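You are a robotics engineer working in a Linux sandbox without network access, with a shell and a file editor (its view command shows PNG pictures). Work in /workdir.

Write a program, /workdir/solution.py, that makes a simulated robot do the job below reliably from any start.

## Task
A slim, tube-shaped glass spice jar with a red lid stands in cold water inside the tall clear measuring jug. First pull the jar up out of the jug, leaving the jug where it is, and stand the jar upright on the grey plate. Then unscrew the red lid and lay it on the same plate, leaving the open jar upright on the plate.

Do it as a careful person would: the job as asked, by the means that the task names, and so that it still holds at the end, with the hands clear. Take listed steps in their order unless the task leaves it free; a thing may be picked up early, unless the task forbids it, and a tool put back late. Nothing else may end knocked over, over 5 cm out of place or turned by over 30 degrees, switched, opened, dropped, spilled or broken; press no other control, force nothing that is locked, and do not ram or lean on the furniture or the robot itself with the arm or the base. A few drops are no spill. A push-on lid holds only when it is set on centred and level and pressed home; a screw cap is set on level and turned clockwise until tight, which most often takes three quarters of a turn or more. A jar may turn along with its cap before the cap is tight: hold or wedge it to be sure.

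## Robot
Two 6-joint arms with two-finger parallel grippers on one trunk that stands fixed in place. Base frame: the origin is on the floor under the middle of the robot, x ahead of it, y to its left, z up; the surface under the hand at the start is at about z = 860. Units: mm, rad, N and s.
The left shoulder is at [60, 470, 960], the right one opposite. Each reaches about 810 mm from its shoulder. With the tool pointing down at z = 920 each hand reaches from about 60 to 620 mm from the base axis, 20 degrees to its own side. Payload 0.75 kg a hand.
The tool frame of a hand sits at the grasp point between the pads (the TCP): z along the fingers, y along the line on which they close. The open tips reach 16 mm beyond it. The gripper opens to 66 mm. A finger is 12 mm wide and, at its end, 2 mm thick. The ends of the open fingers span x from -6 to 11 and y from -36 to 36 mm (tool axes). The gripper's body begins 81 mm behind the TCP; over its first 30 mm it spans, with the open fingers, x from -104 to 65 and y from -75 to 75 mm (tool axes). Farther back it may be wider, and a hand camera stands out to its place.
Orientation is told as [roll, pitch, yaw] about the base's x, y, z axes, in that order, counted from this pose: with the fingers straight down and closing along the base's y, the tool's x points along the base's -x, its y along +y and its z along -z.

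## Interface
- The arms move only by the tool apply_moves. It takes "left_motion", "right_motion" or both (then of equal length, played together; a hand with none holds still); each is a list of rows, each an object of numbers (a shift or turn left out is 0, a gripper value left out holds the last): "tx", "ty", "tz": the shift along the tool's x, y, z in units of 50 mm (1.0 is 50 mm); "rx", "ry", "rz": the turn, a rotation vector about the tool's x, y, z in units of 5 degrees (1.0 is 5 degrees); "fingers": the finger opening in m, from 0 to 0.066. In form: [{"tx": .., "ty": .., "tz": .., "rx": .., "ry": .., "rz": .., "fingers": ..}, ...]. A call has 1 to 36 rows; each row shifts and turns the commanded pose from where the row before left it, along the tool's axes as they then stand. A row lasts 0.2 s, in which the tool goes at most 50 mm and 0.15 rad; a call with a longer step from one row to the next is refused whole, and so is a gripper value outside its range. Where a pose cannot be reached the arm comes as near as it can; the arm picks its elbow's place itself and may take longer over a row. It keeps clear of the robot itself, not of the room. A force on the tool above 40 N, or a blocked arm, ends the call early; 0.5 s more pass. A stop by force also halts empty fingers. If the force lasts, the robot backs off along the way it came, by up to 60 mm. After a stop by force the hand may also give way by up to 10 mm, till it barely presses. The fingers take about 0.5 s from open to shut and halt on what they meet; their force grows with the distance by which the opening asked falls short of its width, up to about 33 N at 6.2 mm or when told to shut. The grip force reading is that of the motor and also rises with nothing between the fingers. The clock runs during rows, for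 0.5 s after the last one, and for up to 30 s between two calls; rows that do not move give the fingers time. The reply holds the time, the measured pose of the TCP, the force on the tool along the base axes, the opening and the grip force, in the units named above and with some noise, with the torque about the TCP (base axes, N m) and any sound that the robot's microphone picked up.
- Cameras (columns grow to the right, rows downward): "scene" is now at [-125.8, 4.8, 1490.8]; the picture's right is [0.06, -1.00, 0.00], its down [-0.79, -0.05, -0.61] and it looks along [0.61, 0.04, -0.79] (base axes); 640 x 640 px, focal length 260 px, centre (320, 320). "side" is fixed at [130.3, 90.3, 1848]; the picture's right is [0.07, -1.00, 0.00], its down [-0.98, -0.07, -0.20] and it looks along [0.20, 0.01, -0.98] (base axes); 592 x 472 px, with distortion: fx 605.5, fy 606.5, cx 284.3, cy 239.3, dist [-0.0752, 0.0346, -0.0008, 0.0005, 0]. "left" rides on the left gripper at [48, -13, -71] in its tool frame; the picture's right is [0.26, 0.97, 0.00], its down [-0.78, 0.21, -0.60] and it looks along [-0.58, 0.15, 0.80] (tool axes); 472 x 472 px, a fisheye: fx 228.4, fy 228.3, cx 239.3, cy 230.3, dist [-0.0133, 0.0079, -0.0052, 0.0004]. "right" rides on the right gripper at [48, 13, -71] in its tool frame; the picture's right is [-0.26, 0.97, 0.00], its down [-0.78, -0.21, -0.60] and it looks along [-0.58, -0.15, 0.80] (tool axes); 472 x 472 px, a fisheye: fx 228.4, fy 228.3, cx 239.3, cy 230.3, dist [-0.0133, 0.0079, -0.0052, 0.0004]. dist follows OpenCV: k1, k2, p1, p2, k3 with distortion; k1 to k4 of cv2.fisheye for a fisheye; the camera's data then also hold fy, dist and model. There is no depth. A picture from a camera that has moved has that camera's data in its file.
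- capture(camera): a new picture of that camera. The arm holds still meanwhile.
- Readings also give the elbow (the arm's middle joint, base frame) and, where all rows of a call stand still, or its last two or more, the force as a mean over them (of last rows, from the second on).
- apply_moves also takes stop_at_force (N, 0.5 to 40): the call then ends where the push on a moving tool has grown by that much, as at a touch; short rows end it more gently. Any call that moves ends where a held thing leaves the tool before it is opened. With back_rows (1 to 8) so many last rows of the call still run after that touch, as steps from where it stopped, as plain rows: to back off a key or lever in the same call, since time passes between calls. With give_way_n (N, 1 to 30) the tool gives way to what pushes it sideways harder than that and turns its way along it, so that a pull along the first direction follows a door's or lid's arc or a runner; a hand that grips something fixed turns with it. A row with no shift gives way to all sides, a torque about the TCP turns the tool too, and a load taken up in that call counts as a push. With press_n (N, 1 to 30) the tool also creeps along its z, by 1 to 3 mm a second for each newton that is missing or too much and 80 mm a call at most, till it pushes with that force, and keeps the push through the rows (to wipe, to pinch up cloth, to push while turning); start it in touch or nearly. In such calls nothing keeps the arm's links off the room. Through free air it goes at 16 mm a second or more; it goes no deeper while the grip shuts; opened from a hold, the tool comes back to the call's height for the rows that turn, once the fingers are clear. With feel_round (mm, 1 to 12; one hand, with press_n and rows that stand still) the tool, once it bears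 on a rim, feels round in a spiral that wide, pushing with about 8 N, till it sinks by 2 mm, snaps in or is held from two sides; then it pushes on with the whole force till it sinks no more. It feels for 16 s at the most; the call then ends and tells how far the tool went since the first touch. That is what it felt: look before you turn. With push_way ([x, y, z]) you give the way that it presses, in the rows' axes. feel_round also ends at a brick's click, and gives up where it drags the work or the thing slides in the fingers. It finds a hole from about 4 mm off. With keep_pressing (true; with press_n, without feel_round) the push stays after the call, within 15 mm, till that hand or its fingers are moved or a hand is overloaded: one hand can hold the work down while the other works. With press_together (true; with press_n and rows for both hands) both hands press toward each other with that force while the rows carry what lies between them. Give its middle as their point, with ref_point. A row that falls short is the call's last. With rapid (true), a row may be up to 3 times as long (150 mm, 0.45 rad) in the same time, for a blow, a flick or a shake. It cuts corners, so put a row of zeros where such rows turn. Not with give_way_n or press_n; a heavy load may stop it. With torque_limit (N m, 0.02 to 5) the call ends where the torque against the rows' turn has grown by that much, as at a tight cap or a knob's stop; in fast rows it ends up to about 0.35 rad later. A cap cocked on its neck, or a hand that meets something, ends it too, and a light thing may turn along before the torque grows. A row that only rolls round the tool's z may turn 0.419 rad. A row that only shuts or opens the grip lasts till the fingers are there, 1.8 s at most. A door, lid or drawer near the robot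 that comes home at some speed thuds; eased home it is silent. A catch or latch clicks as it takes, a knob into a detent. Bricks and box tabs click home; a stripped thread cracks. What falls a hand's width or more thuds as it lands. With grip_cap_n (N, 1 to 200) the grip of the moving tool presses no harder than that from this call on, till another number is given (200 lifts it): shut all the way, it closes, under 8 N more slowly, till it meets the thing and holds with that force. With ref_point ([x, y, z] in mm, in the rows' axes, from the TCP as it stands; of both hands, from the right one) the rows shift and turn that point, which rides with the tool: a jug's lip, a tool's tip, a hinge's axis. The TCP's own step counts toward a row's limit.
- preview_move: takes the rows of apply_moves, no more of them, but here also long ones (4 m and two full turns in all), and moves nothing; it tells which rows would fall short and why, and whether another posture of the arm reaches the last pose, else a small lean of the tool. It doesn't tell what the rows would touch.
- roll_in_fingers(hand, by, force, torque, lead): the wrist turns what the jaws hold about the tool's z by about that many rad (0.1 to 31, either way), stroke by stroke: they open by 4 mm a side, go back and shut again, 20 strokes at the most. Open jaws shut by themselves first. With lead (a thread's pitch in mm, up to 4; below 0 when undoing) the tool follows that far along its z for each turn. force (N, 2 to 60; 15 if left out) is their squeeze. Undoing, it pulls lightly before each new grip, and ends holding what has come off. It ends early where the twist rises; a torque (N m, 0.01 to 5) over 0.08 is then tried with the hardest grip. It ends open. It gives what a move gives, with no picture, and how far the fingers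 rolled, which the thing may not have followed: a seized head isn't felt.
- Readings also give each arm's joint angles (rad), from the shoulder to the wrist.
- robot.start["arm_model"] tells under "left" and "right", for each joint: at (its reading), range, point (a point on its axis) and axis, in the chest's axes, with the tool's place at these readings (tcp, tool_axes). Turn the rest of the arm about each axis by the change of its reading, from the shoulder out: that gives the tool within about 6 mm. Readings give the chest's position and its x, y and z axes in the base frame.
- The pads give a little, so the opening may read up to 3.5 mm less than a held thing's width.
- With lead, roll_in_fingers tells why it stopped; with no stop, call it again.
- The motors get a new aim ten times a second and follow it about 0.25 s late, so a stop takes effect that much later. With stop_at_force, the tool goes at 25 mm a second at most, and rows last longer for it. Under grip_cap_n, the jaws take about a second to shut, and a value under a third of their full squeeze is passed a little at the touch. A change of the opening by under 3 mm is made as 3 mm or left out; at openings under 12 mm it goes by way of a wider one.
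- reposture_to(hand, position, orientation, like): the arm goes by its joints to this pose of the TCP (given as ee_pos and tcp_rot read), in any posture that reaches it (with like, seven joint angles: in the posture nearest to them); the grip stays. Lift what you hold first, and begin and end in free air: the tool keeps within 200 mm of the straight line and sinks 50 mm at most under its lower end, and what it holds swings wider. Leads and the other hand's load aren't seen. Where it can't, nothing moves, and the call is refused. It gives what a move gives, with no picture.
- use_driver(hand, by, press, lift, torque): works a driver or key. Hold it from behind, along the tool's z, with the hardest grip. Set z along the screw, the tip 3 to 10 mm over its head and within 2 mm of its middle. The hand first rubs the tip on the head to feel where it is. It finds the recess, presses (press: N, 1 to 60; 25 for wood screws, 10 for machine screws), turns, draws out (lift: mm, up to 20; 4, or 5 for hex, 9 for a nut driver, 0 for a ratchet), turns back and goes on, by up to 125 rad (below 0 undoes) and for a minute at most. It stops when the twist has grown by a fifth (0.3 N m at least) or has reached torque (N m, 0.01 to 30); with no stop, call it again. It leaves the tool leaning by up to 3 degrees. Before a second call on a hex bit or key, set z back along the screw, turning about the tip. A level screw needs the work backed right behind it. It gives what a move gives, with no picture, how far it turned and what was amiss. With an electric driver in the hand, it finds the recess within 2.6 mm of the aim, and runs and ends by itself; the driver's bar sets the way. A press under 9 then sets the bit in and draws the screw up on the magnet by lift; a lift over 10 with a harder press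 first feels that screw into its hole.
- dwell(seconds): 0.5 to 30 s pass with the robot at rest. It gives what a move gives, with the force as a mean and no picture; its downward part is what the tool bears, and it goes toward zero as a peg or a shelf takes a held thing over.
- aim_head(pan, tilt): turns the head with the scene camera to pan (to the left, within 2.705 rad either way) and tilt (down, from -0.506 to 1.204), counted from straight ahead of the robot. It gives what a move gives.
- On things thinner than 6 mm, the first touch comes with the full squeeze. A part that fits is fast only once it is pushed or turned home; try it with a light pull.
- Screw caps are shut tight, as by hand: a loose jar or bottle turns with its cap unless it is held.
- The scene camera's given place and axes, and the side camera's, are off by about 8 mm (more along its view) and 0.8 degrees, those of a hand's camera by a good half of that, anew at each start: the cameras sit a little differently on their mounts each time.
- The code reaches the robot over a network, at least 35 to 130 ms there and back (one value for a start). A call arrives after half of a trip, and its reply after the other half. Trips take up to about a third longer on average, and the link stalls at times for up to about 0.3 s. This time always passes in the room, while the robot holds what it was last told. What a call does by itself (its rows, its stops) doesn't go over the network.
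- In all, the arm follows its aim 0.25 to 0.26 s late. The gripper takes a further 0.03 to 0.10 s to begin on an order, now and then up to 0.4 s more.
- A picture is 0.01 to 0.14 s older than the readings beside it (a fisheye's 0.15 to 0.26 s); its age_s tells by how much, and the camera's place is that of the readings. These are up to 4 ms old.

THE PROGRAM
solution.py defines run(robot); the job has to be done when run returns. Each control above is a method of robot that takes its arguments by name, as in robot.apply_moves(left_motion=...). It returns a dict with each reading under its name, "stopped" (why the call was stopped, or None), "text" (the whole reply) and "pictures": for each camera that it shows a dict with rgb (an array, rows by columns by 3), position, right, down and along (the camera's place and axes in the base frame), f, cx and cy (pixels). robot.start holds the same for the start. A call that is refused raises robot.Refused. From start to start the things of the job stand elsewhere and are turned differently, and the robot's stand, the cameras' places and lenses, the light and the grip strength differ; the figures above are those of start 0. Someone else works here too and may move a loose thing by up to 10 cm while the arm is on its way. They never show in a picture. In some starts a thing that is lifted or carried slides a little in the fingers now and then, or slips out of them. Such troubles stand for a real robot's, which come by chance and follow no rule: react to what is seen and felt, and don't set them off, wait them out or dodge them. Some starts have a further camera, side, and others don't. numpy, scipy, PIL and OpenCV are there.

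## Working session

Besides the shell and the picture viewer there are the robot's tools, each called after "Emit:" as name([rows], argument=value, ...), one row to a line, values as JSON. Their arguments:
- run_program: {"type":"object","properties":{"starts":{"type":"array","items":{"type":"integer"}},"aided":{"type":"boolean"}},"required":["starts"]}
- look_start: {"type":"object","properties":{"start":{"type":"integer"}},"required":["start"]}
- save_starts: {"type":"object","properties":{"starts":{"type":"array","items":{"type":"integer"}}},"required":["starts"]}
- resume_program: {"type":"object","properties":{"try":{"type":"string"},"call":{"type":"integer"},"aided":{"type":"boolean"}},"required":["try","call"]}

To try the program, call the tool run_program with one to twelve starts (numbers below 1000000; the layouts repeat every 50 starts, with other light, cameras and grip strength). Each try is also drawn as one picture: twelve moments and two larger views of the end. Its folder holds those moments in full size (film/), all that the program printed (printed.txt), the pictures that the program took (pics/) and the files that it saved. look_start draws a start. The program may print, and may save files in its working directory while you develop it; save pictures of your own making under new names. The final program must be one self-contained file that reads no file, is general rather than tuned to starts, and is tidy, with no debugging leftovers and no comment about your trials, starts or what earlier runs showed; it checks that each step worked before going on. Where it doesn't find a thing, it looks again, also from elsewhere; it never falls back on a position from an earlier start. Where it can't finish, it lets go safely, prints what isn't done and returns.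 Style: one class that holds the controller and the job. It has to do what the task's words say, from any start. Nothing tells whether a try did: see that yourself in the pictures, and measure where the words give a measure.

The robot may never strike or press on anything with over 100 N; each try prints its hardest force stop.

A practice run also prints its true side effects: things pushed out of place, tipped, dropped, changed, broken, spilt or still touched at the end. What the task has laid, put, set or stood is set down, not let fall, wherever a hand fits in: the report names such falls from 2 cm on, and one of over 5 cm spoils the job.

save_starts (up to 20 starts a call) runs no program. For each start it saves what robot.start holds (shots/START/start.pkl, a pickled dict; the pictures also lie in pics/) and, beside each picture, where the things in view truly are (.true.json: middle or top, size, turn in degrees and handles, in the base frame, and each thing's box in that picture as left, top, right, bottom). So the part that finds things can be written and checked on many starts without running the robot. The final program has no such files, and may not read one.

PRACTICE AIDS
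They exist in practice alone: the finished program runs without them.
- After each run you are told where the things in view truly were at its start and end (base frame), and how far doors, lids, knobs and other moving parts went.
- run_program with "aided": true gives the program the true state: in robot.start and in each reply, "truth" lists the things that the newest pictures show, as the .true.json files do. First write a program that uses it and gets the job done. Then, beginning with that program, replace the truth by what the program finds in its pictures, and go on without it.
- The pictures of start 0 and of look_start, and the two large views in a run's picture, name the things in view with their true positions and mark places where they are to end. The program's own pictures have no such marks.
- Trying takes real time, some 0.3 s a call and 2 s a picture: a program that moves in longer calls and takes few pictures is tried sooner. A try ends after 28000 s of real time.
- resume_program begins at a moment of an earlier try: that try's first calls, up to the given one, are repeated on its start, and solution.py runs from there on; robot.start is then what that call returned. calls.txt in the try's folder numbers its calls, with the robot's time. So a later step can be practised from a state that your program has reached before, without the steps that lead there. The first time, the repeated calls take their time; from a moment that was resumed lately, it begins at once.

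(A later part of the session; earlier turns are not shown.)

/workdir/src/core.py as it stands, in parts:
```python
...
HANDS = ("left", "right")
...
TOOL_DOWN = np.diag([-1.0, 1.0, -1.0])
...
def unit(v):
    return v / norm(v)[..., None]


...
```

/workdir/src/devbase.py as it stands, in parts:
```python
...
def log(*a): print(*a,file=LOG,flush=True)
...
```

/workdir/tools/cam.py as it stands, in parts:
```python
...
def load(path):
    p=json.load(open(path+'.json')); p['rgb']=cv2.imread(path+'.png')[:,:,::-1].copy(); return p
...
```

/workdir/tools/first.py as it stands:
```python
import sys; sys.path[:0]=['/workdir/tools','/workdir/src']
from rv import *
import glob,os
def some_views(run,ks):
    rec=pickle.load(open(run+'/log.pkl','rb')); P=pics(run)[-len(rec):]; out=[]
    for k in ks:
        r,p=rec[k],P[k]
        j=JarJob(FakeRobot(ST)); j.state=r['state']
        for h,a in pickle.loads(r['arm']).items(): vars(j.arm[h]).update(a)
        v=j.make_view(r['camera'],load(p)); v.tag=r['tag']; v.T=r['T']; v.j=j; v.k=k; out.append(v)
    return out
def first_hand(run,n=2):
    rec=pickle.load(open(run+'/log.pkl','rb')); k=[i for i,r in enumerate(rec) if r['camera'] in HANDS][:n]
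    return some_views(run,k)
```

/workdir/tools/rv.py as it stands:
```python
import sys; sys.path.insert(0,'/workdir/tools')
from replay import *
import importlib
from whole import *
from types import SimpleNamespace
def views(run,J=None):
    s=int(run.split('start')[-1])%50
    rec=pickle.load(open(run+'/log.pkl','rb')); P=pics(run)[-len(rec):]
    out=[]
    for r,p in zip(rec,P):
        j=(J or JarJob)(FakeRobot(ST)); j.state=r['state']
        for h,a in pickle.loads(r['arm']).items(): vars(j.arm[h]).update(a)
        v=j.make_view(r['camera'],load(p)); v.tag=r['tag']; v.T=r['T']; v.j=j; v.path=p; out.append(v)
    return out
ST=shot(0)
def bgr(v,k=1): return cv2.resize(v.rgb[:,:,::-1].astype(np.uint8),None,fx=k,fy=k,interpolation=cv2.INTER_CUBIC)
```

Emit:
run_program(starts=[2100,2109,2117,2122,2125,2126,2128,2102], aided=true)

```text
start 2100: the program ran to its end; ended at 221 s after 141 calls; force stops 0; side effects: none; picture: runs/034_start2100/film.png
truly, at the start (base frame, mm): saffron jar middle [381.0, 200.0, 914.0], turned -90.0 degrees; side plate middle [384.0, -5.0, 870.0], turned 97.0 degrees; lid middle [381.0, 200.0, 958.0], turned -90.0 degrees; measuring jug middle [396.0, 200.0, 932.0], turned 0.0 degrees; linen drawer middle [513.0, -520.0, 742.0], slid to 0.0 (shut 0.0, open 340.0); spatula middle [680.0, -385.0, 864.0], turned -8.0 degrees; teaspoon middle [690.0, -445.0, 867.0], turned -5.0 degrees; nankhatai round middle [650.0, -705.0, 873.0], turned 10.0 degrees
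truly, at the end (base frame, mm): saffron jar middle [387.0, -9.0, 916.0], turned -13.0 degrees; side plate middle [383.0, -5.0, 870.0], turned 97.0 degrees; lid middle [387.0, -9.0, 961.0], turned -13.0 degrees; measuring jug middle [396.0, 200.0, 932.0], turned 0.0 degrees; pestle middle [571.0, 500.0, 879.0], turned -82.0 degrees; mixing bowl middle [750.0, -100.0, 919.0], turned -90.0 degrees
truly, parts that move: linen drawer slides from 0 (shut) to 340 (open) mm: 0 at the start, 0 to 0 on the way, 0 at the end; utensil drawer slides from 0 (shut) to 340 (open) mm: 0 at the start, 0 to 0 on the way, 0 at the end
True

start 2109: the program ran to its end; ended at 237 s after 149 calls; force stops 0; side effects: none; picture: runs/034_start2109/film.png
truly, at the start (base frame, mm): saffron jar middle [396.0, 150.0, 914.0], turned -90.0 degrees; side plate middle [456.0, -32.0, 870.0], turned 178.0 degrees; lid middle [396.0, 150.0, 958.0], turned -90.0 degrees; measuring jug middle [411.0, 150.0, 932.0], turned 0.0 degrees; utensil drawer middle [513.0, 110.0, 742.0], slid to 0.0 (shut 0.0, open 340.0)
truly, at the end (base frame, mm): saffron jar middle [447.0, -34.0, 916.0], turned 24.0 degrees; side plate middle [456.0, -32.0, 870.0], turned 178.0 degrees; lid middle [447.0, -34.0, 961.0], turned 24.0 degrees; measuring jug middle [405.0, 161.0, 932.0], turned -2.0 degrees; mixing bowl middle [750.0, -150.0, 919.0], turned -90.0 degrees; pestle middle [586.0, 450.0, 879.0], turned -82.0 degrees; pinch bowl middle [713.0, 39.0, 881.0], turned -90.0 degrees; utensil drawer middle [513.0, 110.0, 742.0], slid to 0.0 (shut 0.0, open 340.0)
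truly, parts that move: utensil drawer slides from 0 (shut) to 340 (open) mm: 0 at the start, 0 to 0 on the way, 0 at the end
True

start 2117: the program ran to its end; ended at 309 s after 194 calls; force stops 0; side effects: saffron jar broken; picture: runs/034_start2117/film.png
truly, at the start (base frame, mm): saffron jar middle [490.0, 250.0, 914.0], turned -90.0 degrees; side plate middle [457.0, -13.0, 870.0], turned -44.0 degrees; lid middle [490.0, 250.0, 958.0], turned -90.0 degrees; measuring jug middle [505.0, 250.0, 932.0], turned 0.0 degrees; dish of chopped pistachios middle [700.0, 300.0, 875.0], turned -90.0 degrees; pestle middle [680.0, 550.0, 879.0], turned -82.0 degrees; utensil drawer middle [563.0, 160.0, 742.0], slid to 0.0 (shut 0.0, open 340.0)
truly, at the end (base frame, mm): saffron jar middle [7766.0, -25140.0, -59985.0], turned -25.0 degrees; side plate middle [456.0, -14.0, 870.0], turned -44.0 degrees; measuring jug middle [505.0, 250.0, 932.0], turned 0.0 degrees
truly, parts that move: utensil drawer slides from 0 (shut) to 340 (open) mm: 0 at the start, 0 to 0 on the way, 0 at the end
Trouble in stand_jar: no camera sees both the jar and the plate
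Trouble in stand_jar: stopped in row 10 (right hand): the held thing left the tool; the commanded pose is now the measured one
Trouble in stand_jar: the jar is not found
Trouble in stand_jar: the jar is not found
False

start 2122: the program ran to its end; ended at 227 s after 143 calls; force stops 0; side effects: saffron jar is still touched; picture: runs/034_start2122/film.png
truly, at the start (base frame, mm): saffron jar middle [410.0, 150.0, 914.0], turned -90.0 degrees; side plate middle [401.0, -50.0, 870.0], turned -74.0 degrees; lid middle [410.0, 150.0, 958.0], turned -90.0 degrees; measuring jug middle [425.0, 150.0, 932.0], turned 0.0 degrees; pestle middle [600.0, 450.0, 879.0], turned -82.0 degrees; dish of chopped pistachios middle [650.0, 250.0, 875.0], turned -90.0 degrees; utensil drawer middle [513.0, 110.0, 742.0], slid to 0.0 (shut 0.0, open 340.0)
truly, at the end (base frame, mm): saffron jar middle [335.0, 46.0, 1002.0], turned 80.0 degrees; side plate middle [401.0, -50.0, 870.0], turned -74.0 degrees; lid middle [327.0, 58.0, 1045.0], turned 80.0 degrees; measuring jug middle [425.0, 150.0, 932.0], turned 0.0 degrees; utensil drawer middle [513.0, 110.0, 742.0], slid to 0.0 (shut 0.0, open 340.0); dish of chopped pistachios middle [650.0, 250.0, 875.0], turned -90.0 degrees; pinch bowl middle [713.0, 39.0, 881.0], turned -90.0 degrees
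truly, parts that move: utensil drawer slides from 0 (shut) to 340 (open) mm: 0 at the start, 0 to 0 on the way, 0 at the end
Trouble in stand_jar: left hand out of reach, approached as far as the arm can
Trouble in stand_jar: left hand out of reach, approached as far as the arm can
Trouble in stand_jar: left hand out of reach, approached as far as the arm can
Trouble in stand_jar: left hand out of reach, approached as far as the arm can
False

start 2125: the program ran to its end; ended at 231 s after 150 calls; force stops 0; side effects: none; picture: runs/034_start2125/film.png
truly, at the start (base frame, mm): saffron jar middle [431.0, 150.0, 914.0], turned -90.0 degrees; side plate middle [463.0, -55.0, 870.0], turned -5.0 degrees; lid middle [431.0, 150.0, 958.0], turned -90.0 degrees; measuring jug middle [446.0, 150.0, 932.0], turned 0.0 degrees
truly, at the end (base frame, mm): saffron jar middle [475.0, -49.0, 916.0], turned 34.0 degrees; side plate middle [463.0, -55.0, 870.0], turned -5.0 degrees; lid middle [475.0, -49.0, 961.0], turned 34.0 degrees; measuring jug middle [446.0, 150.0, 932.0], turned 0.0 degrees; mixing bowl middle [800.0, -150.0, 919.0], turned -90.0 degrees; utensil drawer middle [563.0, 110.0, 742.0], slid to 0.0 (shut 0.0, open 340.0); pestle middle [621.0, 450.0, 879.0], turned -82.0 degrees
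truly, parts that move: utensil drawer slides from 0 (shut) to 340 (open) mm: 0 at the start, 0 to 0 on the way, 0 at the end
True

start 2126: the program ran to its end; ended at 186 s after 125 calls; force stops 0; side effects: none; picture: runs/034_start2126/film.png
truly, at the start (base frame, mm): saffron jar middle [390.0, 243.0, 914.0], turned -90.0 degrees; side plate middle [378.0, 46.0, 870.0], turned -16.0 degrees; lid middle [390.0, 243.0, 958.0], turned -90.0 degrees; measuring jug middle [405.0, 243.0, 932.0], turned 0.0 degrees; spatula middle [630.0, -385.0, 864.0], turned -8.0 degrees; linen drawer middle [463.0, -520.0, 742.0], slid to 0.0 (shut 0.0, open 340.0); teaspoon middle [640.0, -445.0, 867.0], turned -5.0 degrees; nankhatai round middle [600.0, -705.0, 873.0], turned 10.0 degrees; pestle middle [580.0, 543.0, 879.0], turned -82.0 degrees; dish of chopped pistachios middle [600.0, 300.0, 875.0], turned -90.0 degrees; nankhatai round middle [710.0, -705.0, 873.0], turned -172.0 degrees; nankhatai round middle [600.0, -815.0, 873.0], turned 160.0 degrees
truly, at the end (base frame, mm): saffron jar middle [346.0, 49.0, 916.0], turned 87.0 degrees; side plate middle [378.0, 47.0, 870.0], turned -17.0 degrees; lid middle [346.0, 49.0, 961.0], turned 87.0 degrees; measuring jug middle [405.0, 250.0, 932.0], turned 1.0 degrees; utensil drawer middle [463.0, 160.0, 742.0], slid to 0.0 (shut 0.0, open 340.0); pinch bowl middle [663.0, 89.0, 881.0], turned -90.0 degrees; dish of chopped pistachios middle [600.0, 300.0, 875.0], turned -90.0 degrees; mixing bowl middle [700.0, -100.0, 919.0], turned -90.0 degrees; fluted ramekin middle [737.0, 120.0, 879.0], turned -90.0 degrees
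truly, parts that move: linen drawer slides from 0 (shut) to 340 (open) mm: 0 at the start, 0 to 0 on the way, 0 at the end; utensil drawer slides from 0 (shut) to 340 (open) mm: 0 at the start, 0 to 0 on the way, 0 at the end
True

start 2128: the program ran to its end; ended at 210 s after 128 calls; force stops 0; side effects: saffron jar tipped; picture: runs/034_start2128/film.png
truly, at the start (base frame, mm): saffron jar middle [440.0, 255.0, 914.0], turned -90.0 degrees; side plate middle [404.0, 40.0, 870.0], turned -11.0 degrees; lid middle [440.0, 255.0, 958.0], turned -90.0 degrees; measuring jug middle [455.0, 255.0, 932.0], turned 0.0 degrees; dish of chopped pistachios middle [650.0, 300.0, 875.0], turned -90.0 degrees; pestle middle [630.0, 555.0, 879.0], turned -82.0 degrees; utensil drawer middle [513.0, 160.0, 742.0], slid to 0.0 (shut 0.0, open 340.0)
truly, at the end (base frame, mm): saffron jar middle [369.0, 107.0, 897.0], turned -136.0 degrees; side plate middle [404.0, 40.0, 870.0], turned -11.0 degrees; measuring jug middle [455.0, 255.0, 932.0], turned 0.0 degrees; lid middle [346.0, 144.0, 906.0], turned -136.0 degrees
truly, parts that move: utensil drawer slides from 0 (shut) to 340 (open) mm: 0 at the start, 0 to 0 on the way, 0 at the end
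Trouble in stand_jar: left hand out of reach, approached as far as the arm can
Trouble in stand_jar: left hand out of reach, approached as far as the arm can
Trouble in stand_jar: left hand out of reach, approached as far as the arm can
Trouble in stand_jar: left hand out of reach, approached as far as the arm can
False

start 2102: the program ran to its end; ended at 223 s after 142 calls; force stops 0; side effects: none; picture: runs/034_start2102/film.png
truly, at the start (base frame, mm): saffron jar middle [490.0, 214.0, 914.0], turned -90.0 degrees; side plate middle [459.0, 11.0, 870.0], turned 11.0 degrees; lid middle [490.0, 214.0, 958.0], turned -90.0 degrees; measuring jug middle [505.0, 214.0, 932.0], turned 0.0 degrees; dish of chopped pistachios middle [700.0, 250.0, 875.0], turned -90.0 degrees; pestle middle [680.0, 514.0, 879.0], turned -82.0 degrees
truly, at the end (base frame, mm): saffron jar middle [466.0, 7.0, 916.0], turned -16.0 degrees; side plate middle [459.0, 11.0, 870.0], turned 11.0 degrees; lid middle [466.0, 7.0, 961.0], turned -16.0 degrees; measuring jug middle [505.0, 214.0, 932.0], turned 0.0 degrees; utensil drawer middle [563.0, 110.0, 742.0], slid to 0.0 (shut 0.0, open 340.0); dish of chopped pistachios middle [700.0, 250.0, 875.0], turned -90.0 degrees; pinch bowl middle [763.0, 39.0, 881.0], turned -90.0 degrees
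truly, parts that move: utensil drawer slides from 0 (shut) to 340 (open) mm: 0 at the start, 0 to 0 on the way, 0 at the end
True
```

```bash
cd /workdir && for s in 2117 2122 2128; do echo "=== $s"; awk '/MARK fallen/{f=1} f' runs/034_start$s/log.txt | grep -v "^     red" | cut -c1-260 | sed -n 1,42p; done
```

```text
=== 2117
== MARK fallen call 90 t 142.6
== MARK stand_jar_again call 93 t 145.9
   settle l [ 317.5   -8.3 1016.3] [ 0.9  3.1 18.9] [ 0.4 -1.   0.4] lead [ -1.2  -2.1 -19.3]
  look #19 left lid [ 317   -5 1006] t1 y157 | jar [317  -5 961] t1 y157
  look #20 scene lid [ 317   -5 1006] t1 y157 | jar [317  -5 961] t1 y157
     plate scene [453.3   4.2 865.4] [0.46, 0.31, 0.22, 0.0] true [456.0, -14.0, 870.0]
   settle l [ 418.9   33.2 1019.5] [-0.4 -0.6  0.3] lead [ -0.8  -1.5 -19.7]
  look #21 left lid [ 415   38 1010] t17 y169 | jar [406  48 968] t17 y169
  look #22 side lid [ 414   38 1010] t17 y169 | jar [406  48 967] t17 y169
     plate side None [0.2, 0.13, 0.12, 0.08] true [456.0, -14.0, 870.0]
UNFINISHED stand_jar Unfinished('no camera sees both the jar and the plate') place_from_side < stand_jar < f
== MARK stand_jar_again call 103 t 161.2
   settle l [ 271.   212.2 1154.7] [-1.5  6.8 -5.7] [ 0.1  0.  -0.6] lead [  0.5  -8.4 -13.4]
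  look #23 scene lid [ 264  219 1148] t40 y174 | jar [ 246  242 1114] t40 y174
     plate scene [452.2   4.6 866.2] [0.92, 0.0, 0.0, 0.04] true [456.0, -14.0, 870.0]
   settle l [ 199.2   56.9 1078.7] [-0.1 -3.7  0.5] lead [  0.6  -4.7 -13.9]
  look #24 left lid [ 200   64 1073] t39 y120 | jar [ 207   91 1038] t39 y120
   settle r [ 179.   -21.8 1036.4] [-2.6 -3.  -6.7] [-0.3 -0.2 -0.5] lead [2.9 3.2 7.3]
  look #25 right lid [ 200   64 1071] t39 y120 | jar [ 207   91 1037] t39 y120
   settle r [ 197.7   52.6 1047.2] [3.8 0.4 0. ] [-2.6  0.7 -0.6] [-0.5  0.2  0.1] lead [2.3 1.9 7.6]
  look #26 right lid [ 199   65 1071] t39 y120 | jar [ 206   92 1037] t39 y120
   ease r [ 205.    92.2 1048.8] [ 0.4 -0.7 -0.7] lead [2.3 1.9 7.6]
   grip right 192.9 [ 206.7   92.5 1047.5] z [14.  55.2  6.2] F [-5.6, -16.0, 4.1] T [-0.35, 0.14, -0.07] op 38.8 33.0 lid [ 200   65 1071] t39 y120 | jar [ 207   93 1036] t39 y120
   before left 192.9 [ 198.8   54.9 1077.1] z [  1.5   7.9 -56.7] F [0.0, 5.7, 0.1] T [-0.23, 0.04, -0.06] op 38.0 32.6 lid [ 200   65 1071] t39 y120 | jar [ 207   93 1036] t39 y120
   KEY heard crash, thud, thud
   let go left 199.2 [ 198.5   55.4 1077.2] z [  1.5   7.9 -56.7] F [1.7, -5.9, 5.5] T [0.17, 0.04, -0.04] op 52.0 0.0 lid [ 200   65 1071] t39 y120 | jar [  7766 -25140 -59985] t72 y-25
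   rise left 199.2 [ 198.5   55.4 1077.2] z [  1.5   7.9 -56.7] F [1.7, -5.9, 5.5] T [0.17, 0.04, -0.04] op 52.0 0.0 lid [ 200   65 1071] t39 y120 | jar [  7766 -25140 -59985] t72 y-25
   STOP 122 stopped in row 10 (right hand): the held thing left the tool; the commanded pose is now the measured one
UNFINISHED stand_jar Unfinished('stopped in row 10 (right hand): the held thing left the tool; the commanded pose is now the measured one') play < play < move < move < rise < rise < withdraw < stand_jar < f
== MARK stand_jar_again call 129 t 216.0
  look #27 scene lid [ 200   65 1071] t39 y120 | jar [  7766 -25140 -59985] t72 y-25
     plate scene [452.1   4.6 866.3] [0.92, 0.0, 0.0, 0.0] true [456.0, -14.0, 870.0]
  look #28 scene lid [ 200   65 1071] t39 y120 | jar [  7766 -25140 -59985] t72 y-25
  look #29 side lid [ 200   65 1071] t39 y120 | jar [  7766 -25140 -59985] t72 y-25
   settle l [ 342.7  217.6 1150. ] [-0.1  2.4  4.9] lead [ 0.1 -2.4 -4.9]
  look #30 left lid [ 200   65 1071] t39 y120 | jar [  7766 -25140 -59985] t72 y-25
   settle r [ 342.7 -217.6 1150. ] [1.3 1.  0.1] lead [-1.3 -1.  -0.1]
  look #31 right lid [ 200   65 1071] t39 y120 | jar [  7766 -25140 -59985] t72 y-25
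   settle l [ 341.8   37.3 1151.5] [ 1.7 -0.8  1.4] lead [-1.6 -1.6 -6.3]
  look #32 left lid [ 200   65 1071] t39 y120 | jar [  7766 -25140 -59985] t72 y-25
   settle r [ 341.8  -37.3 1151.5] [-1.5  0.5 -3. ] lead [ 0.2 -1.5  2.9]
  look #33 right lid [ 200   65 1071] t39 y120 | jar [  7766 -25140 -59985] t72 y-25
=== 2122
== MARK fallen call 88 t 132.5
   rise right 135.9 [ 369.3  -13.1 1050.9] z [  9.3  13.2 -55. ] F [2.3, 4.3, -3.0] T [0.13, -0.19, -0.04] op 65.6 0.0 lid [380  20 892] t87 y-160 | jar [394 -22 890] t87 y-160
== MARK stand_jar_again call 94 t 141.9
  look #20 scene lid [380  20 892] t87 y-160 | jar [394 -22 890] t87 y-160
     plate scene [387.  -48.1 862.1] [0.72, 0.0, 0.0, 0.04] true [401.0, -50.0, 870.0]
  look #21 scene lid [380  20 892] t87 y-160 | jar [394 -22 890] t87 y-160
   settle l [ 328.    79.5 1077. ] [-0.9  3.  -1.1] lead [-0.3 -1.4 -2.5]
  look #22 left lid [380  20 892] t87 y-160 | jar [394 -22 890] t87 y-160
   settle l [393.1  -2.  977.8] [ 1.2 -1.4  5.1] [ 0.7 -0.6 -1.2] lead [-2.2  0.6 -6.3]
  look #23 left lid [380  20 892] t87 y-160 | jar [394 -22 890] t87 y-160
   settle l [391.4  -8.4 941. ] [ 1.1 -0.1  0.7] lead [-3.3  0.7 -7. ]
  look #24 left lid [380  20 892] t87 y-160 | jar [394 -22 890] t87 y-160
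   ease l [389.7  -8.9 894.9] [-1.5  0.9 -1.9] lead [-3.3  0.7 -7. ]
   grip left 162.8 [388.3  -8.1 891.2] z [ 12.2  -1.  -56. ] F [-2.4, 3.2, 3.8] T [0.26, 0.25, 0.09] op 41.5 33.2 lid [381  20 892] t87 y-160 | jar [394 -22 890] t87 y-160
   settle l [ 388.9   -9.  1020.9] [-2.4  0.2 -7.2] lead [-0.9  0.5  0.2]
  look #25 left lid [ 265  161 1065] t36 y83 | jar [ 279  139 1030] t36 y83
   KEY left hand out of reach, approached as far as the arm can row 6 (row 6: the arm can't take that pose from this posture; short by 21.0 mm and 0.052 rad)
UNFINISHED stand_jar Unfinished('left hand out of reach, approached as far as the arm can') play < play < settle < settle < carry < place_from_side < stand_jar < f
== MARK stand_jar_again call 114 t 181.5
   settle l [ 189.6  167.9 1116.1] [-0.6  0.3 -1.3] lead [ 0.6 -0.3  1.3]
  look #26 scene lid [ 193  168 1133] t25 y73 | jar [ 200  150 1093] t25 y73
     plate scene [387.  -47.6 862.4] [0.72, 0.0, 0.0, 0.03] true [401.0, -50.0, 870.0]
   settle l [ 316.9   63.5 1025.4] [ 0.1 -1.6  0.6] lead [0.4 1.3 0.7]
  look #27 left lid [ 322   61 1044] t24 y82 | jar [ 332   46 1004] t24 y82
     plate left [398.  -53.9 864.7] [0.77, 0.0, 0.12, 0.19] true [401.0, -50.0, 870.0]
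   KEY left hand out of reach, approached as far as the arm can row 1 (row 1: the arm can't take that pose from this posture; short by 11.0 mm and 0.035 rad)
UNFINISHED stand_jar Unfinished('left hand out of reach, approached as far as the arm can') play < play < settle < settle < place_from_above < stand_jar < f
== MARK stand_jar_again call 122 t 193.0
   settle l [ 235.2  191.8 1116.1] [-0.8  0.7 -2.3] lead [ 0.8 -0.7  2.3]
  look #28 scene lid [ 239  192 1133] t25 y81 | jar [ 248  175 1092] t25 y81
     plate scene [388.9 -48.  861. ] [0.73, 0.0, 0.0, 0.02] true [401.0, -50.0, 870.0]
   settle l [ 318.5   62.9 1024.1] [2.5 0.1 3.1] lead [-1.7 -0.8 -0.8]
  look #29 left lid [ 328   60 1046] t20 y80 | jar [ 336   47 1004] t20 y80
     plate left [397.6 -54.1 864.9] [0.78, 0.06, 0.18, 0.1] true [401.0, -50.0, 870.0]
   settle l [391.2 -44.9 986. ] [ 0.7 -0.8  0.4] lead [-2.5 -0.  -1.2]
  look #30 left lid [ 404  -43 1006] t20 y101 | jar [417 -52 964] t20 y101
     plate left [395.2 -54.5 865.6] [0.54, 0.0, 0.38, 0.09] true [401.0, -50.0, 870.0]
   settle l [389.1 -45.  986.6] [-1.1 -0.3 -2.8] [ 1.   0.8 -0.9] lead [-2.3 -0.5  2.5]
   KEY left hand out of reach, approached as far as the arm can row 1 (row 1: the arm can't take that pose from this posture; short by 2.0 mm and 0.087 rad)
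   down left 
UNFINISHED stand_jar Unfinished('left hand out of reach, approached as far as the arm can') play < play < move < move < set_down < set_down < place_from_above < stand_jar < f
== MARK stand_jar_again call 134 t 213.9
=== 2128
== MARK fallen call 68 t 97.2
   rise left 98.8 [ 370.1  103.  1063. ] z [  0.2  -0.5 -57.3] F [-10.4, 11.3, -6.3] T [-0.29, -0.16, 0.0] op 65.7 0.0 lid [346 144 906] t78 y-136 | jar [369 107 897] t78 y-136
== MARK stand_jar_again call 74 t 106.0
  look #16 scene lid [346 144 906] t78 y-136 | jar [369 107 897] t78 y-136
     plate scene [399.   37.7 860.6] [0.81, 0.0, 0.0, 0.0] true [404.0, 40.0, 870.0]
  look #17 scene lid [346 144 906] t78 y-136 | jar [369 107 897] t78 y-136
   settle l [ 341.2  165.3 1077. ] [-1.6 -0.4  3. ] lead [ 0.5 -1.  -4.6]
  look #18 left lid [346 144 906] t78 y-136 | jar [369 107 897] t78 y-136
   settle l [358.7 127.9 974.6] [ 3.4  1.2 -1.4] lead [-2.9 -2.2 -3.2]
  look #19 left lid [346 144 906] t78 y-136 | jar [369 107 897] t78 y-136
   KEY left hand out of reach, approached as far as the arm can row 1 (row 1: joint 6 at its end (1 is at the shoulder); short by 7.0 mm and 0.087 rad)
UNFINISHED stand_jar Unfinished('left hand out of reach, approached as far as the arm can') play < play < settle < settle < grip_body < pick_up_fallen < fetch_jar < stand_jar < f
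   rise left 120.2 [361.9 128.9 972.6] z [  6.3  12.1 -55.6] F [2.2, -1.0, 5.0] T [0.3, 0.12, 0.1] op 65.7 0.1 lid [346 144 906] t78 y-136 | jar [369 107 897] t78 y-136
== MARK stand_jar_again call 88 t 132.0
  look #20 scene lid [346 144 906] t78 y-136 | jar [369 107 897] t78 y-136
     plate scene [399.   37.6 860.5] [0.8, 0.01, 0.0, 0.0] true [404.0, 40.0, 870.0]
  look #21 scene lid [346 144 906] t78 y-136 | jar [369 107 897] t78 y-136
   settle l [ 340.2  165.  1092. ] [0.1 1.  1.7] lead [-0.1 -1.  -1.7]
  look #22 left lid [346 144 906] t78 y-136 | jar [369 107 897] t78 y-136
   KEY left hand out of reach, approached as far as the arm can row 4 (row 4: joint 6 at its end (1 is at the shoulder); short by 8.0 mm and 0.017 rad)
UNFINISHED stand_jar Unfinished('left hand out of reach, approached as far as the arm can') play < play < settle < settle < grip_body < pick_up_fallen < fetch_jar < stand_jar < f
   rise left 144.1 [363.7 125.4 993.4] z [  7.5  11.1 -55.7] F [11.2, -16.8, 3.0] T [0.38, 0.11, 0.03] op 65.7 0.0 lid [346 144 906] t78 y-136 | jar [369 107 897] t78 y-136
== MARK stand_jar_again call 100 t 155.8
  look #23 scene lid [346 144 906] t78 y-136 | jar [369 107 897] t78 y-136
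     plate scene [399.1  37.6 860.4] [0.8, 0.01, 0.0, 0.0] true [404.0, 40.0, 870.0]
  look #24 scene lid [346 144 906] t78 y-136 | jar [369 107 897] t78 y-136
   settle l [ 339.4  165.5 1107. ] [-1.6  6.8 14.9] [ 1.8 -0.9  1.6] lead [ -0.2  -5.8 -16.5]
  look #25 left lid [346 144 906] t78 y-136 | jar [369 107 897] t78 y-136
   KEY left hand out of reach, approached as far as the arm can row 4 (row 4: joint 6 at its end (1 is at the shoulder); short by 8.0 mm and 0.017 rad)
UNFINISHED stand_jar Unfinished('left hand out of reach, approached as far as the arm can') play < play < settle < settle < grip_body < pick_up_fallen < fetch_jar < stand_jar < f
   rise left 169.9 [365.9 122.2 996.5] z [  7.3  10.9 -55.8] F [10.5, -15.2, 4.5] T [0.36, 0.15, 0.04] op 65.7 0.1 lid [346 144 906] t78 y-136 | jar [369 107 897] t78 y-136
== MARK stand_jar_again call 113 t 181.7
  look #26 scene lid [346 144 906] t78 y-136 | jar [369 107 897] t78 y-136
     plate scene [398.8  37.6 860.7] [0.79, 0.0, 0.0, 0.0] true [404.0, 40.0, 870.0]
  look #27 scene lid [346 144 906] t78 y-136 | jar [369 107 897] t78 y-136
   settle l [ 339.8  165.  1122. ] [-3.   5.4 12.4] [ 0.7 -2.   1. ] lead [  2.3  -3.5 -13.4]
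  look #28 left lid [346 144 906] t78 y-136 | jar [369 107 897] t78 y-136
   KEY left hand out of reach, approached as far as the arm can row 1 (row 1: joint 6 at its end (1 is at the shoulder); short by 11.0 mm and 0.052 rad)
UNFINISHED stand_jar Unfinished('left hand out of reach, approached as far as the arm can') play < play < settle < settle < grip_body < pick_up_fallen < fetch_jar < stand_jar < f
   rise left 197.9 [362.  126.1 979.2] z [  6.4  12.1 -55.6] F [1.1, -1.0, 3.6] T [-0.1, -0.18, -0.02] op 65.7 0.1 lid [346 144 906] t78 y-136 | jar [369 107 897] t78 y-136
  look #29 scene lid [346 144 906] t78 y-136 | jar [369 107 897] t78 y-136
== MARK end call 128 t 209.9
```

```bash
cd /workdir && cat > tools/joints.py <<'E'
import sys,pickle,numpy as np
np.set_printoptions(suppress=True,precision=2,linewidth=200)
rec=pickle.load(open('runs/'+sys.argv[1]+'/log.pkl','rb'))
for k,r in enumerate(rec[int(sys.argv[2]):int(sys.argv[3])],int(sys.argv[2])):
    s=r['state']; print(k,r['tag'][:9],r['camera'][:2],*[f"{h[0]} {np.array(s[h+'_ee_pos'],int)} {np.array(s[h+'_joint angles'])}" for h in('left','right')])
E
python3 tools/joints.py 034_start2117 10 27; python3 tools/joints.py 034_start2122 17 31;  python3 tools/joints.py 034_start2128 9 23; awk '/MARK topple/{f=1} /MARK fallen/{f=0} f' runs/034_start2117/log.txt | grep -v "^     red" | cut -c1-260
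```

```text
10 stand_jar ri l [ 200   57 1055] [ 1.22  0.21  0.    1.31  0.04  1.55 -0.61] r [ 188   18 1022] [ 1.31  0.04  0.    2.17 -0.03 -0.37  0.05]
11 stand_jar ri l [ 261  353 1119] [ 0.52 -0.39  0.    1.76  0.    1.78  0.01] r [312   7 964] [ 1.09  0.27  0.    2.09  0.02 -0.52 -0.01]
12 stand_jar sc l [ 261  353 1119] [ 0.52 -0.39  0.    1.76  0.    1.78  0.01] r [312   7 964] [ 1.09  0.27  0.    2.09  0.02 -0.52 -0.01]
13 stand_jar sc l [ 261  354 1119] [ 0.52 -0.39  0.    1.76  0.    1.78  0.01] r [464  -4 965] [ 0.85  0.48  0.    1.78 -0.   -0.47  0.01]
14 stand_jar le l [ 365  108 1080] [0.87 0.43 0.   0.89 0.   1.81 0.  ] r [ 265 -353 1114] [ 0.52 -0.38  0.    1.77  0.    1.77  0.01]
15 topple le l [ 360  104 1076] [ 0.88  0.45  0.    0.88  0.    1.82 -0.  ] r [ 265 -353 1114] [ 0.52 -0.38  0.    1.77  0.    1.77  0.01]
16 topple le l [ 463   -9 1033] [ 0.87  0.59  0.    0.91 -0.    1.06 -0.  ] r [ 264 -354 1114] [ 0.52 -0.38  0.    1.77  0.    1.77  0.01]
17 topple le l [466  -6 994] [ 0.86  0.59  0.    1.03  0.    0.94 -0.  ] r [ 263 -354 1115] [ 0.51 -0.38  0.    1.77  0.    1.77  0.01]
18 topple le l [ 446    6 1137] [ 0.88  0.41  0.    0.92 -0.01  1.05  0.01] r [ 263 -355 1115] [ 0.51 -0.38  0.    1.77  0.    1.77  0.01]
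19 stand_jar le l [ 317   -9 1016] [ 1.08  0.28  0.    1.45  0.    0.84 -0.  ] r [ 263 -355 1115] [ 0.51 -0.39  0.    1.77  0.    1.77  0.01]
20 stand_jar sc l [ 317   -9 1016] [ 1.08  0.28  0.    1.45  0.    0.84 -0.  ] r [ 263 -355 1115] [ 0.51 -0.39  0.    1.77  0.    1.77  0.01]
21 stand_jar le l [ 418   32 1019] [0.88 0.56 0.   0.91 0.   1.38 0.  ] r [ 263 -355 1115] [ 0.51 -0.39  0.    1.77  0.    1.77  0.01]
22 stand_jar si l [ 418   32 1019] [0.88 0.56 0.   0.91 0.   1.38 0.  ] r [ 263 -355 1115] [ 0.51 -0.39  0.    1.77  0.    1.77  0.01]
23 stand_jar sc l [ 271  212 1154] [ 0.88  0.05  0.    1.2   0.    2.02 -0.  ] r [ 263 -355 1116] [ 0.51 -0.39  0.    1.77  0.    1.77  0.01]
24 stand_jar le l [ 199   53 1079] [ 1.28  0.38  0.    0.98 -0.07  1.89 -0.57] r [ 171  -46 1042] [ 1.31 -0.2   0.    2.37  0.01 -0.31 -0.01]
25 stand_jar ri l [ 198   53 1078] [ 1.28  0.39  0.    0.98 -0.07  1.89 -0.57] r [ 178  -22 1035] [ 1.31 -0.1   0.    2.3  -0.01 -0.36  0.01]
26 stand_jar ri l [ 198   54 1077] [ 1.28  0.39  0.    0.98 -0.07  1.9  -0.58] r [ 197   52 1047] [ 1.32  0.2   0.    2.1   0.01 -0.77 -0.06]
17 topple ri l [ 260  359 1116] [ 0.51 -0.4   0.    1.78 -0.    1.78 -0.  ] r [405 -49 992] [0.88 0.55 0.   1.   0.   1.4  0.  ]
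18 topple ri l [ 260  359 1117] [ 0.51 -0.4   0.    1.78 -0.01  1.78 -0.  ] r [ 390  -67 1134] [ 0.89  0.35  0.    0.89 -0.    1.5  -0.  ]
19 topple sc l [ 259  360 1116] [ 0.51 -0.41  0.    1.78 -0.01  1.78 -0.  ] r [ 368  -12 1049] [ 0.98  0.52  0.    0.89 -0.01  1.46  0.  ]
20 stand_jar sc l [ 259  360 1117] [ 0.51 -0.41  0.    1.78 -0.01  1.78 -0.  ] r [ 271 -356 1123] [ 0.48 -0.37  0.    1.74  0.01  1.78 -0.02]
21 stand_jar sc l [ 259  360 1117] [ 0.51 -0.41  0.    1.78 -0.01  1.78 -0.  ] r [ 271 -356 1123] [ 0.48 -0.37  0.    1.74  0.01  1.78 -0.02]
22 stand_jar le l [ 327   82 1075] [ 0.97  0.44  0.    0.89 -0.    1.82  0.  ] r [ 270 -357 1123] [ 0.48 -0.37  0.    1.74  0.01  1.78 -0.02]
23 stand_jar le l [393  -2 976] [ 1.02  0.66  0.    0.88 -0.18  1.36  2.97] r [ 269 -358 1122] [ 0.48 -0.38  0.    1.74  0.01  1.78 -0.02]
24 stand_jar le l [392  -8 941] [ 1.02  0.72  0.    0.88 -0.18  1.34  2.97] r [ 269 -358 1122] [ 0.48 -0.38  0.    1.74  0.01  1.78 -0.02]
25 stand_jar le l [ 258  155 1047] [ 1.01 -0.46  0.    2.54 -0.01 -0.2   0.01] r [ 269 -358 1123] [ 0.48 -0.38  0.    1.74  0.01  1.78 -0.02]
26 stand_jar sc l [ 189  168 1114] [ 1.18 -0.7   0.    2.34 -0.04  0.41  0.04] r [ 268 -358 1123] [ 0.48 -0.38  0.    1.74  0.01  1.78 -0.02]
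27 stand_jar le l [ 317   61 1026] [ 1.01 -0.06  0.    2.12  0.07  0.01 -0.07] r [ 268 -358 1123] [ 0.48 -0.38  0.    1.74  0.01  1.78 -0.02]
28 stand_jar sc l [ 234  192 1113] [ 1.   -0.7   0.    2.34  0.02  0.41 -0.02] r [ 268 -358 1124] [ 0.48 -0.38  0.    1.74  0.01  1.78 -0.02]
29 stand_jar le l [ 321   63 1027] [ 1.   -0.06  0.    2.12 -0.07  0.01  0.07] r [ 268 -358 1124] [ 0.48 -0.38  0.    1.74  0.01  1.78 -0.02]
30 stand_jar le l [391 -45 986] [ 1.13  0.43  0.    1.58 -1.34  0.44  1.56] r [ 268 -358 1124] [ 0.48 -0.38  0.    1.74  0.01  1.78 -0.02]
9 stand_jar le l [ 396   54 1007] [ 0.89  0.58  0.    0.89  0.    1.56 -0.01] r [ 262 -358 1121] [ 0.49 -0.41  0.    1.77  0.02  1.78 -0.01]
10 stand_jar le l [ 355  101 1081] [ 0.9   0.43  0.    0.9  -0.    1.8   0.  ] r [ 261 -358 1122] [ 0.49 -0.41  0.    1.77  0.01  1.78 -0.01]
11 topple le l [ 358  102 1076] [0.89 0.44 0.   0.89 0.   1.81 0.  ] r [ 261 -358 1122] [ 0.49 -0.41  0.    1.77  0.01  1.78 -0.01]
12 topple le l [ 396   56 1036] [ 0.89  0.52  0.    0.92  0.    1.53 -0.  ] r [ 261 -358 1122] [ 0.49 -0.41  0.    1.77  0.01  1.78 -0.01]
13 topple le l [395  50 990] [ 0.9   0.51  0.    1.08  0.    1.35 -0.01] r [ 261 -358 1122] [ 0.49 -0.41  0.    1.77  0.01  1.78 -0.01]
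14 topple le l [ 379   68 1134] [ 0.9   0.34  0.    0.9  -0.    1.52  0.  ] r [ 261 -358 1122] [ 0.49 -0.41  0.    1.77  0.01  1.78 -0.01]
15 topple sc l [ 370  103 1062] [0.87 0.45 0.   0.92 0.   1.76 0.  ] r [ 261 -358 1122] [ 0.49 -0.41  0.    1.77  0.01  1.78 -0.01]
16 stand_jar sc l [ 260  355 1114] [ 0.52 -0.4   0.    1.79  0.01  1.76  0.01] r [ 261 -358 1122] [ 0.49 -0.41  0.    1.77  0.01  1.78 -0.01]
17 stand_jar sc l [ 260  355 1114] [ 0.52 -0.4   0.    1.79  0.01  1.76  0.01] r [ 261 -358 1122] [ 0.49 -0.41  0.    1.77  0.01  1.78 -0.01]
18 stand_jar le l [ 339  164 1080] [ 0.83  0.18  0.    1.26 -0.    1.68  0.01] r [ 261 -358 1122] [ 0.49 -0.41  0.    1.77  0.01  1.78 -0.01]
19 stand_jar le l [362 129 973] [ 0.94  0.42  0.    1.29 -0.22  1.54  3.06] r [ 261 -358 1122] [ 0.49 -0.41  0.    1.77  0.01  1.78 -0.01]
20 stand_jar sc l [ 266  355 1117] [ 0.51 -0.38  0.    1.76  0.    1.78  0.  ] r [ 261 -358 1122] [ 0.49 -0.41  0.    1.77  0.01  1.78 -0.01]
21 stand_jar sc l [ 266  355 1117] [ 0.51 -0.38  0.    1.76  0.    1.78  0.  ] r [ 261 -358 1122] [ 0.49 -0.41  0.    1.77  0.01  1.78 -0.01]
22 stand_jar le l [ 340  166 1093] [ 0.83  0.2   0.    1.2  -0.    1.74  0.  ] r [ 261 -358 1122] [ 0.49 -0.41  0.    1.77  0.01  1.78 -0.01]
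== MARK topple call 72 t 109.0
   settle l [ 359.   102.8 1077. ] [ 1.9  1.5 -0.1] lead [-2.4 -1.8 -5.3]
  look #15 left lid [462  -4 961] t0 y169 | jar [462  -4 916] t0 y169
     plate left [452.3 -10.5 865.4] [0.67, 0.04, 0.0, 0.0] true [456.0, -14.0, 870.0]
   settle l [ 463.9   -8.8 1038.3] [-0.9 -0.2 -4.1] lead [-1.5 -1.6 -1.1]
  look #16 left lid [462  -4 961] t0 y169 | jar [462  -4 916] t0 y169
   settle l [466.   -6.  992.4] [-0.9  1.8 -1.5] [ 1.  -2.3  4.9] [-1.1  1.  -3.5] [ 0.4 -0.1  2.3] lead [-1.  -2.  -3.4]
  look #17 left lid [462  -4 961] t0 y169 | jar [462  -4 916] t0 y169
   ease l [463.9  -7.1 971.6] [-0.  -0.4  1.4] lead [-1.  -2.  -3.4]
   grip left 131.6 [463.5  -7.6 971.5] z [ 20.1 -23.8 -48.1] F [-0.4, 0.0, 5.2] T [0.19, 0.22, 0.01] op 38.0 32.8 lid [463  -4 961] t1 y169 | jar [462  -4 916] t0 y169
   settle l [ 450.3    8.  1139.5] [-3.5 -1.7 -1.7] lead [ 2.4 -0.3 -1.7]
  look #18 left lid [ 447    8 1127] t11 y169 | jar [ 452    2 1083] t11 y169
   KEY left hand out of reach, approached as far as the arm can row 6 (row 6: the arm can't take that pose from this posture; short by 21.0 mm and 0.052 rad)
TOPPLE FAIL left hand out of reach, approached as far as the arm can
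```

```bash
cd /workdir && cat > tools/t_sw.py <<'E'
import sys; sys.path[:0]=['/workdir/tools','/workdir/src']
from first import *
np.set_printoptions(suppress=True,precision=0)
for rn in sys.argv[1:]:
  for run in sorted(glob.glob('runs/'+rn+'_start*')):
    rec=pickle.load(open(run+'/log.pkl','rb')); out=[]; lying=False
    for k,r in enumerate(rec):
        T=r['T']; arm=pickle.loads(r['arm']); s=r['state']
        if 'saffron jar' not in T: continue
        held=[h for h in HANDS if arm[h]['load']]
        if not held: lying=T['saffron jar']['tilt']>60; last=T['saffron jar']['tilt']
        elif lying and r['camera'] in HANDS:
            h=held[0]; R=Rotation.from_euler('xyz',s[h+'_tcp_rot']).as_matrix()@TOOL_DOWN
            l=np.array(T['lid']['centre']); a=unit(l-np.array(T['saffron jar']['centre'])); b=R.T@a; e=arm[h]['load'][1]; top=R.T@(l+9*a-s[h+'_ee_pos']); et=arm[h]['load'][0]
            out.append(f"{h[0]} lay{last} true {np.degrees(np.arctan2(-b[2],-b[0])):.0f} {top} noted {np.degrees(np.arctan2(-e[2],-e[0])):.0f} {et}")
    if out: print(run[5:],' | '.join(out[:2]))
E
python3 tools/t_sw.py 032 033 034
```

```text
032_start12 r lay83 true 17 [-34.   3. -15.] noted 7 [-29.  -1.  -2.] | r lay83 true 18 [-33.  -3. -14.] noted 11 [-28.  -0.  -4.]
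032_start14 r lay78 true -4 [-37.  17.   3.] noted -2 [-30.   2.   2.] | r lay78 true -4 [-37.  20.   5.] noted -6 [-32.   0.   6.]
032_start2 l lay83 true -9 [-28.   4.  10.] noted -5 [-29.  -0.   4.] | l lay83 true -9 [-29.   5.   9.] noted -9 [-28.  -3.   8.]
032_start22 r lay82 true 22 [-20.  -6. -13.] noted 5 [-28.  -1.  -1.] | r lay82 true 23 [-23.  -6. -15.] noted 27 [-43.   3.   2.]
032_start25 r lay82 true 6 [-36.  13.  -3.] noted 2 [-30.   0.   1.] | r lay82 true 6 [-36.  14.  -1.] noted 3 [-32.  -1.   0.]
032_start28 l lay83 true 9 [-37.  -9.  -5.] noted 8 [-30.  -1.  -3.] | l lay83 true 10 [-38.  -9.  -5.] noted 6 [-31.  -0.  -0.]
032_start3 r lay83 true 7 [-26.  -1.   7.] noted 10 [-30.   1.  -3.] | r lay83 true 7 [-24.   1.   6.] noted 6 [-31.  -0.   1.]
032_start31 r lay85 true 28 [-23. -26. -14.] noted 3 [-30.  -1.  -3.] | r lay85 true 31 [-16. -22. -14.] noted 21 [-32.   0.  -7.]
032_start39 r lay83 true 8 [-47.   5. -16.] noted 4 [-31.  -0.  -4.] | r lay83 true 7 [-47.   2. -14.] noted 5 [-35.   0.  -4.]
032_start4 r lay83 true 10 [-33.  -7.  -6.] noted 7 [-30.   0.  -3.] | r lay83 true 10 [-33.  -9.  -6.] noted 6 [-29.   1.  -2.]
032_start8 r lay83 true 4 [-41.  11.  -3.] noted 3 [-32.   0.   1.] | r lay83 true 3 [-43.   8.  -1.] noted 2 [-34.   0.   3.]
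033_start1100 l lay89 true -2 [-32.  10.   4.] noted -2 [-33.  -1.   1.] | l lay89 true -3 [-32.  15.   2.] noted -4 [-33.  -0.   3.]
033_start1323 r lay83 true 11 [-42.  -3. -16.] noted 7 [-34.   1.  -6.] | r lay83 true 11 [-44.  -4. -13.] noted 4 [-34.  -0.  -4.]
033_start1421 r lay83 true 8 [-32. -14.  -4.] noted 8 [-36.   0.  -7.] | r lay83 true 8 [-32. -11.  -5.] noted 5 [-36.   0.  -5.]
033_start1638 r lay84 true 10 [-32.  18.  -2.] noted 10 [-36.  -1.  -6.] | r lay84 true 10 [-30.  22.  -2.] noted 7 [-34.  -0.  -4.]
033_start522 r lay83 true 5 [-39.  -8.  -3.] noted 5 [-35.  -1.  -2.] | r lay83 true 5 [-40. -12.  -5.] noted 5 [-37.   0.  -2.]
033_start809 r lay78 true 4 [-37.  18.   2.] noted 6 [-34.   2.  -5.] | r lay78 true 4 [-36.  21.   2.] noted 9 [-35.  -0.  -3.]
033_start929 r lay83 true 11 [-33.   2.   2.] noted 6 [-35.  -1.  -1.] | r lay83 true 20 [-30.   3.  -7.] noted 12 [-32.  -0.  -4.]
034_start2100 l lay82 true 5 [-34.  10.  -2.] noted 7 [-33.   0.  -4.] | l lay82 true 6 [-34.  14.  -4.] noted 4 [-35.   0.   1.]
034_start2102 l lay78 true 3 [-34.   7.   4.] noted 2 [-33.  -1.   1.] | l lay78 true 3 [-34.   6.   3.] noted -0 [-35.  -0.   3.]
034_start2109 l lay77 true 11 [-38.   8. -13.] noted 8 [-34.  -5.  -8.] | l lay77 true 10 [-38.  12. -13.] noted 11 [-34.  -0. -13.]
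034_start2122 l lay87 true 54 [-21.   9. -14.] noted 8 [-33.  -3.  -6.] | l lay87 true 53 [-23.   4. -13.] noted 28 [-18.   0.  -8.]
034_start2125 r lay78 true 15 [-37.  14. -10.] noted 12 [-34.  -1.  -8.] | r lay78 true 15 [-37.  16.  -8.] noted 10 [-34.  -0.  -6.]
034_start2126 l lay83 true -5 [-38.   7.   6.] noted -5 [-33.   0.   6.] | l lay83 true -5 [-39.  10.   7.] noted -5 [-33.  -0.   6.]
```

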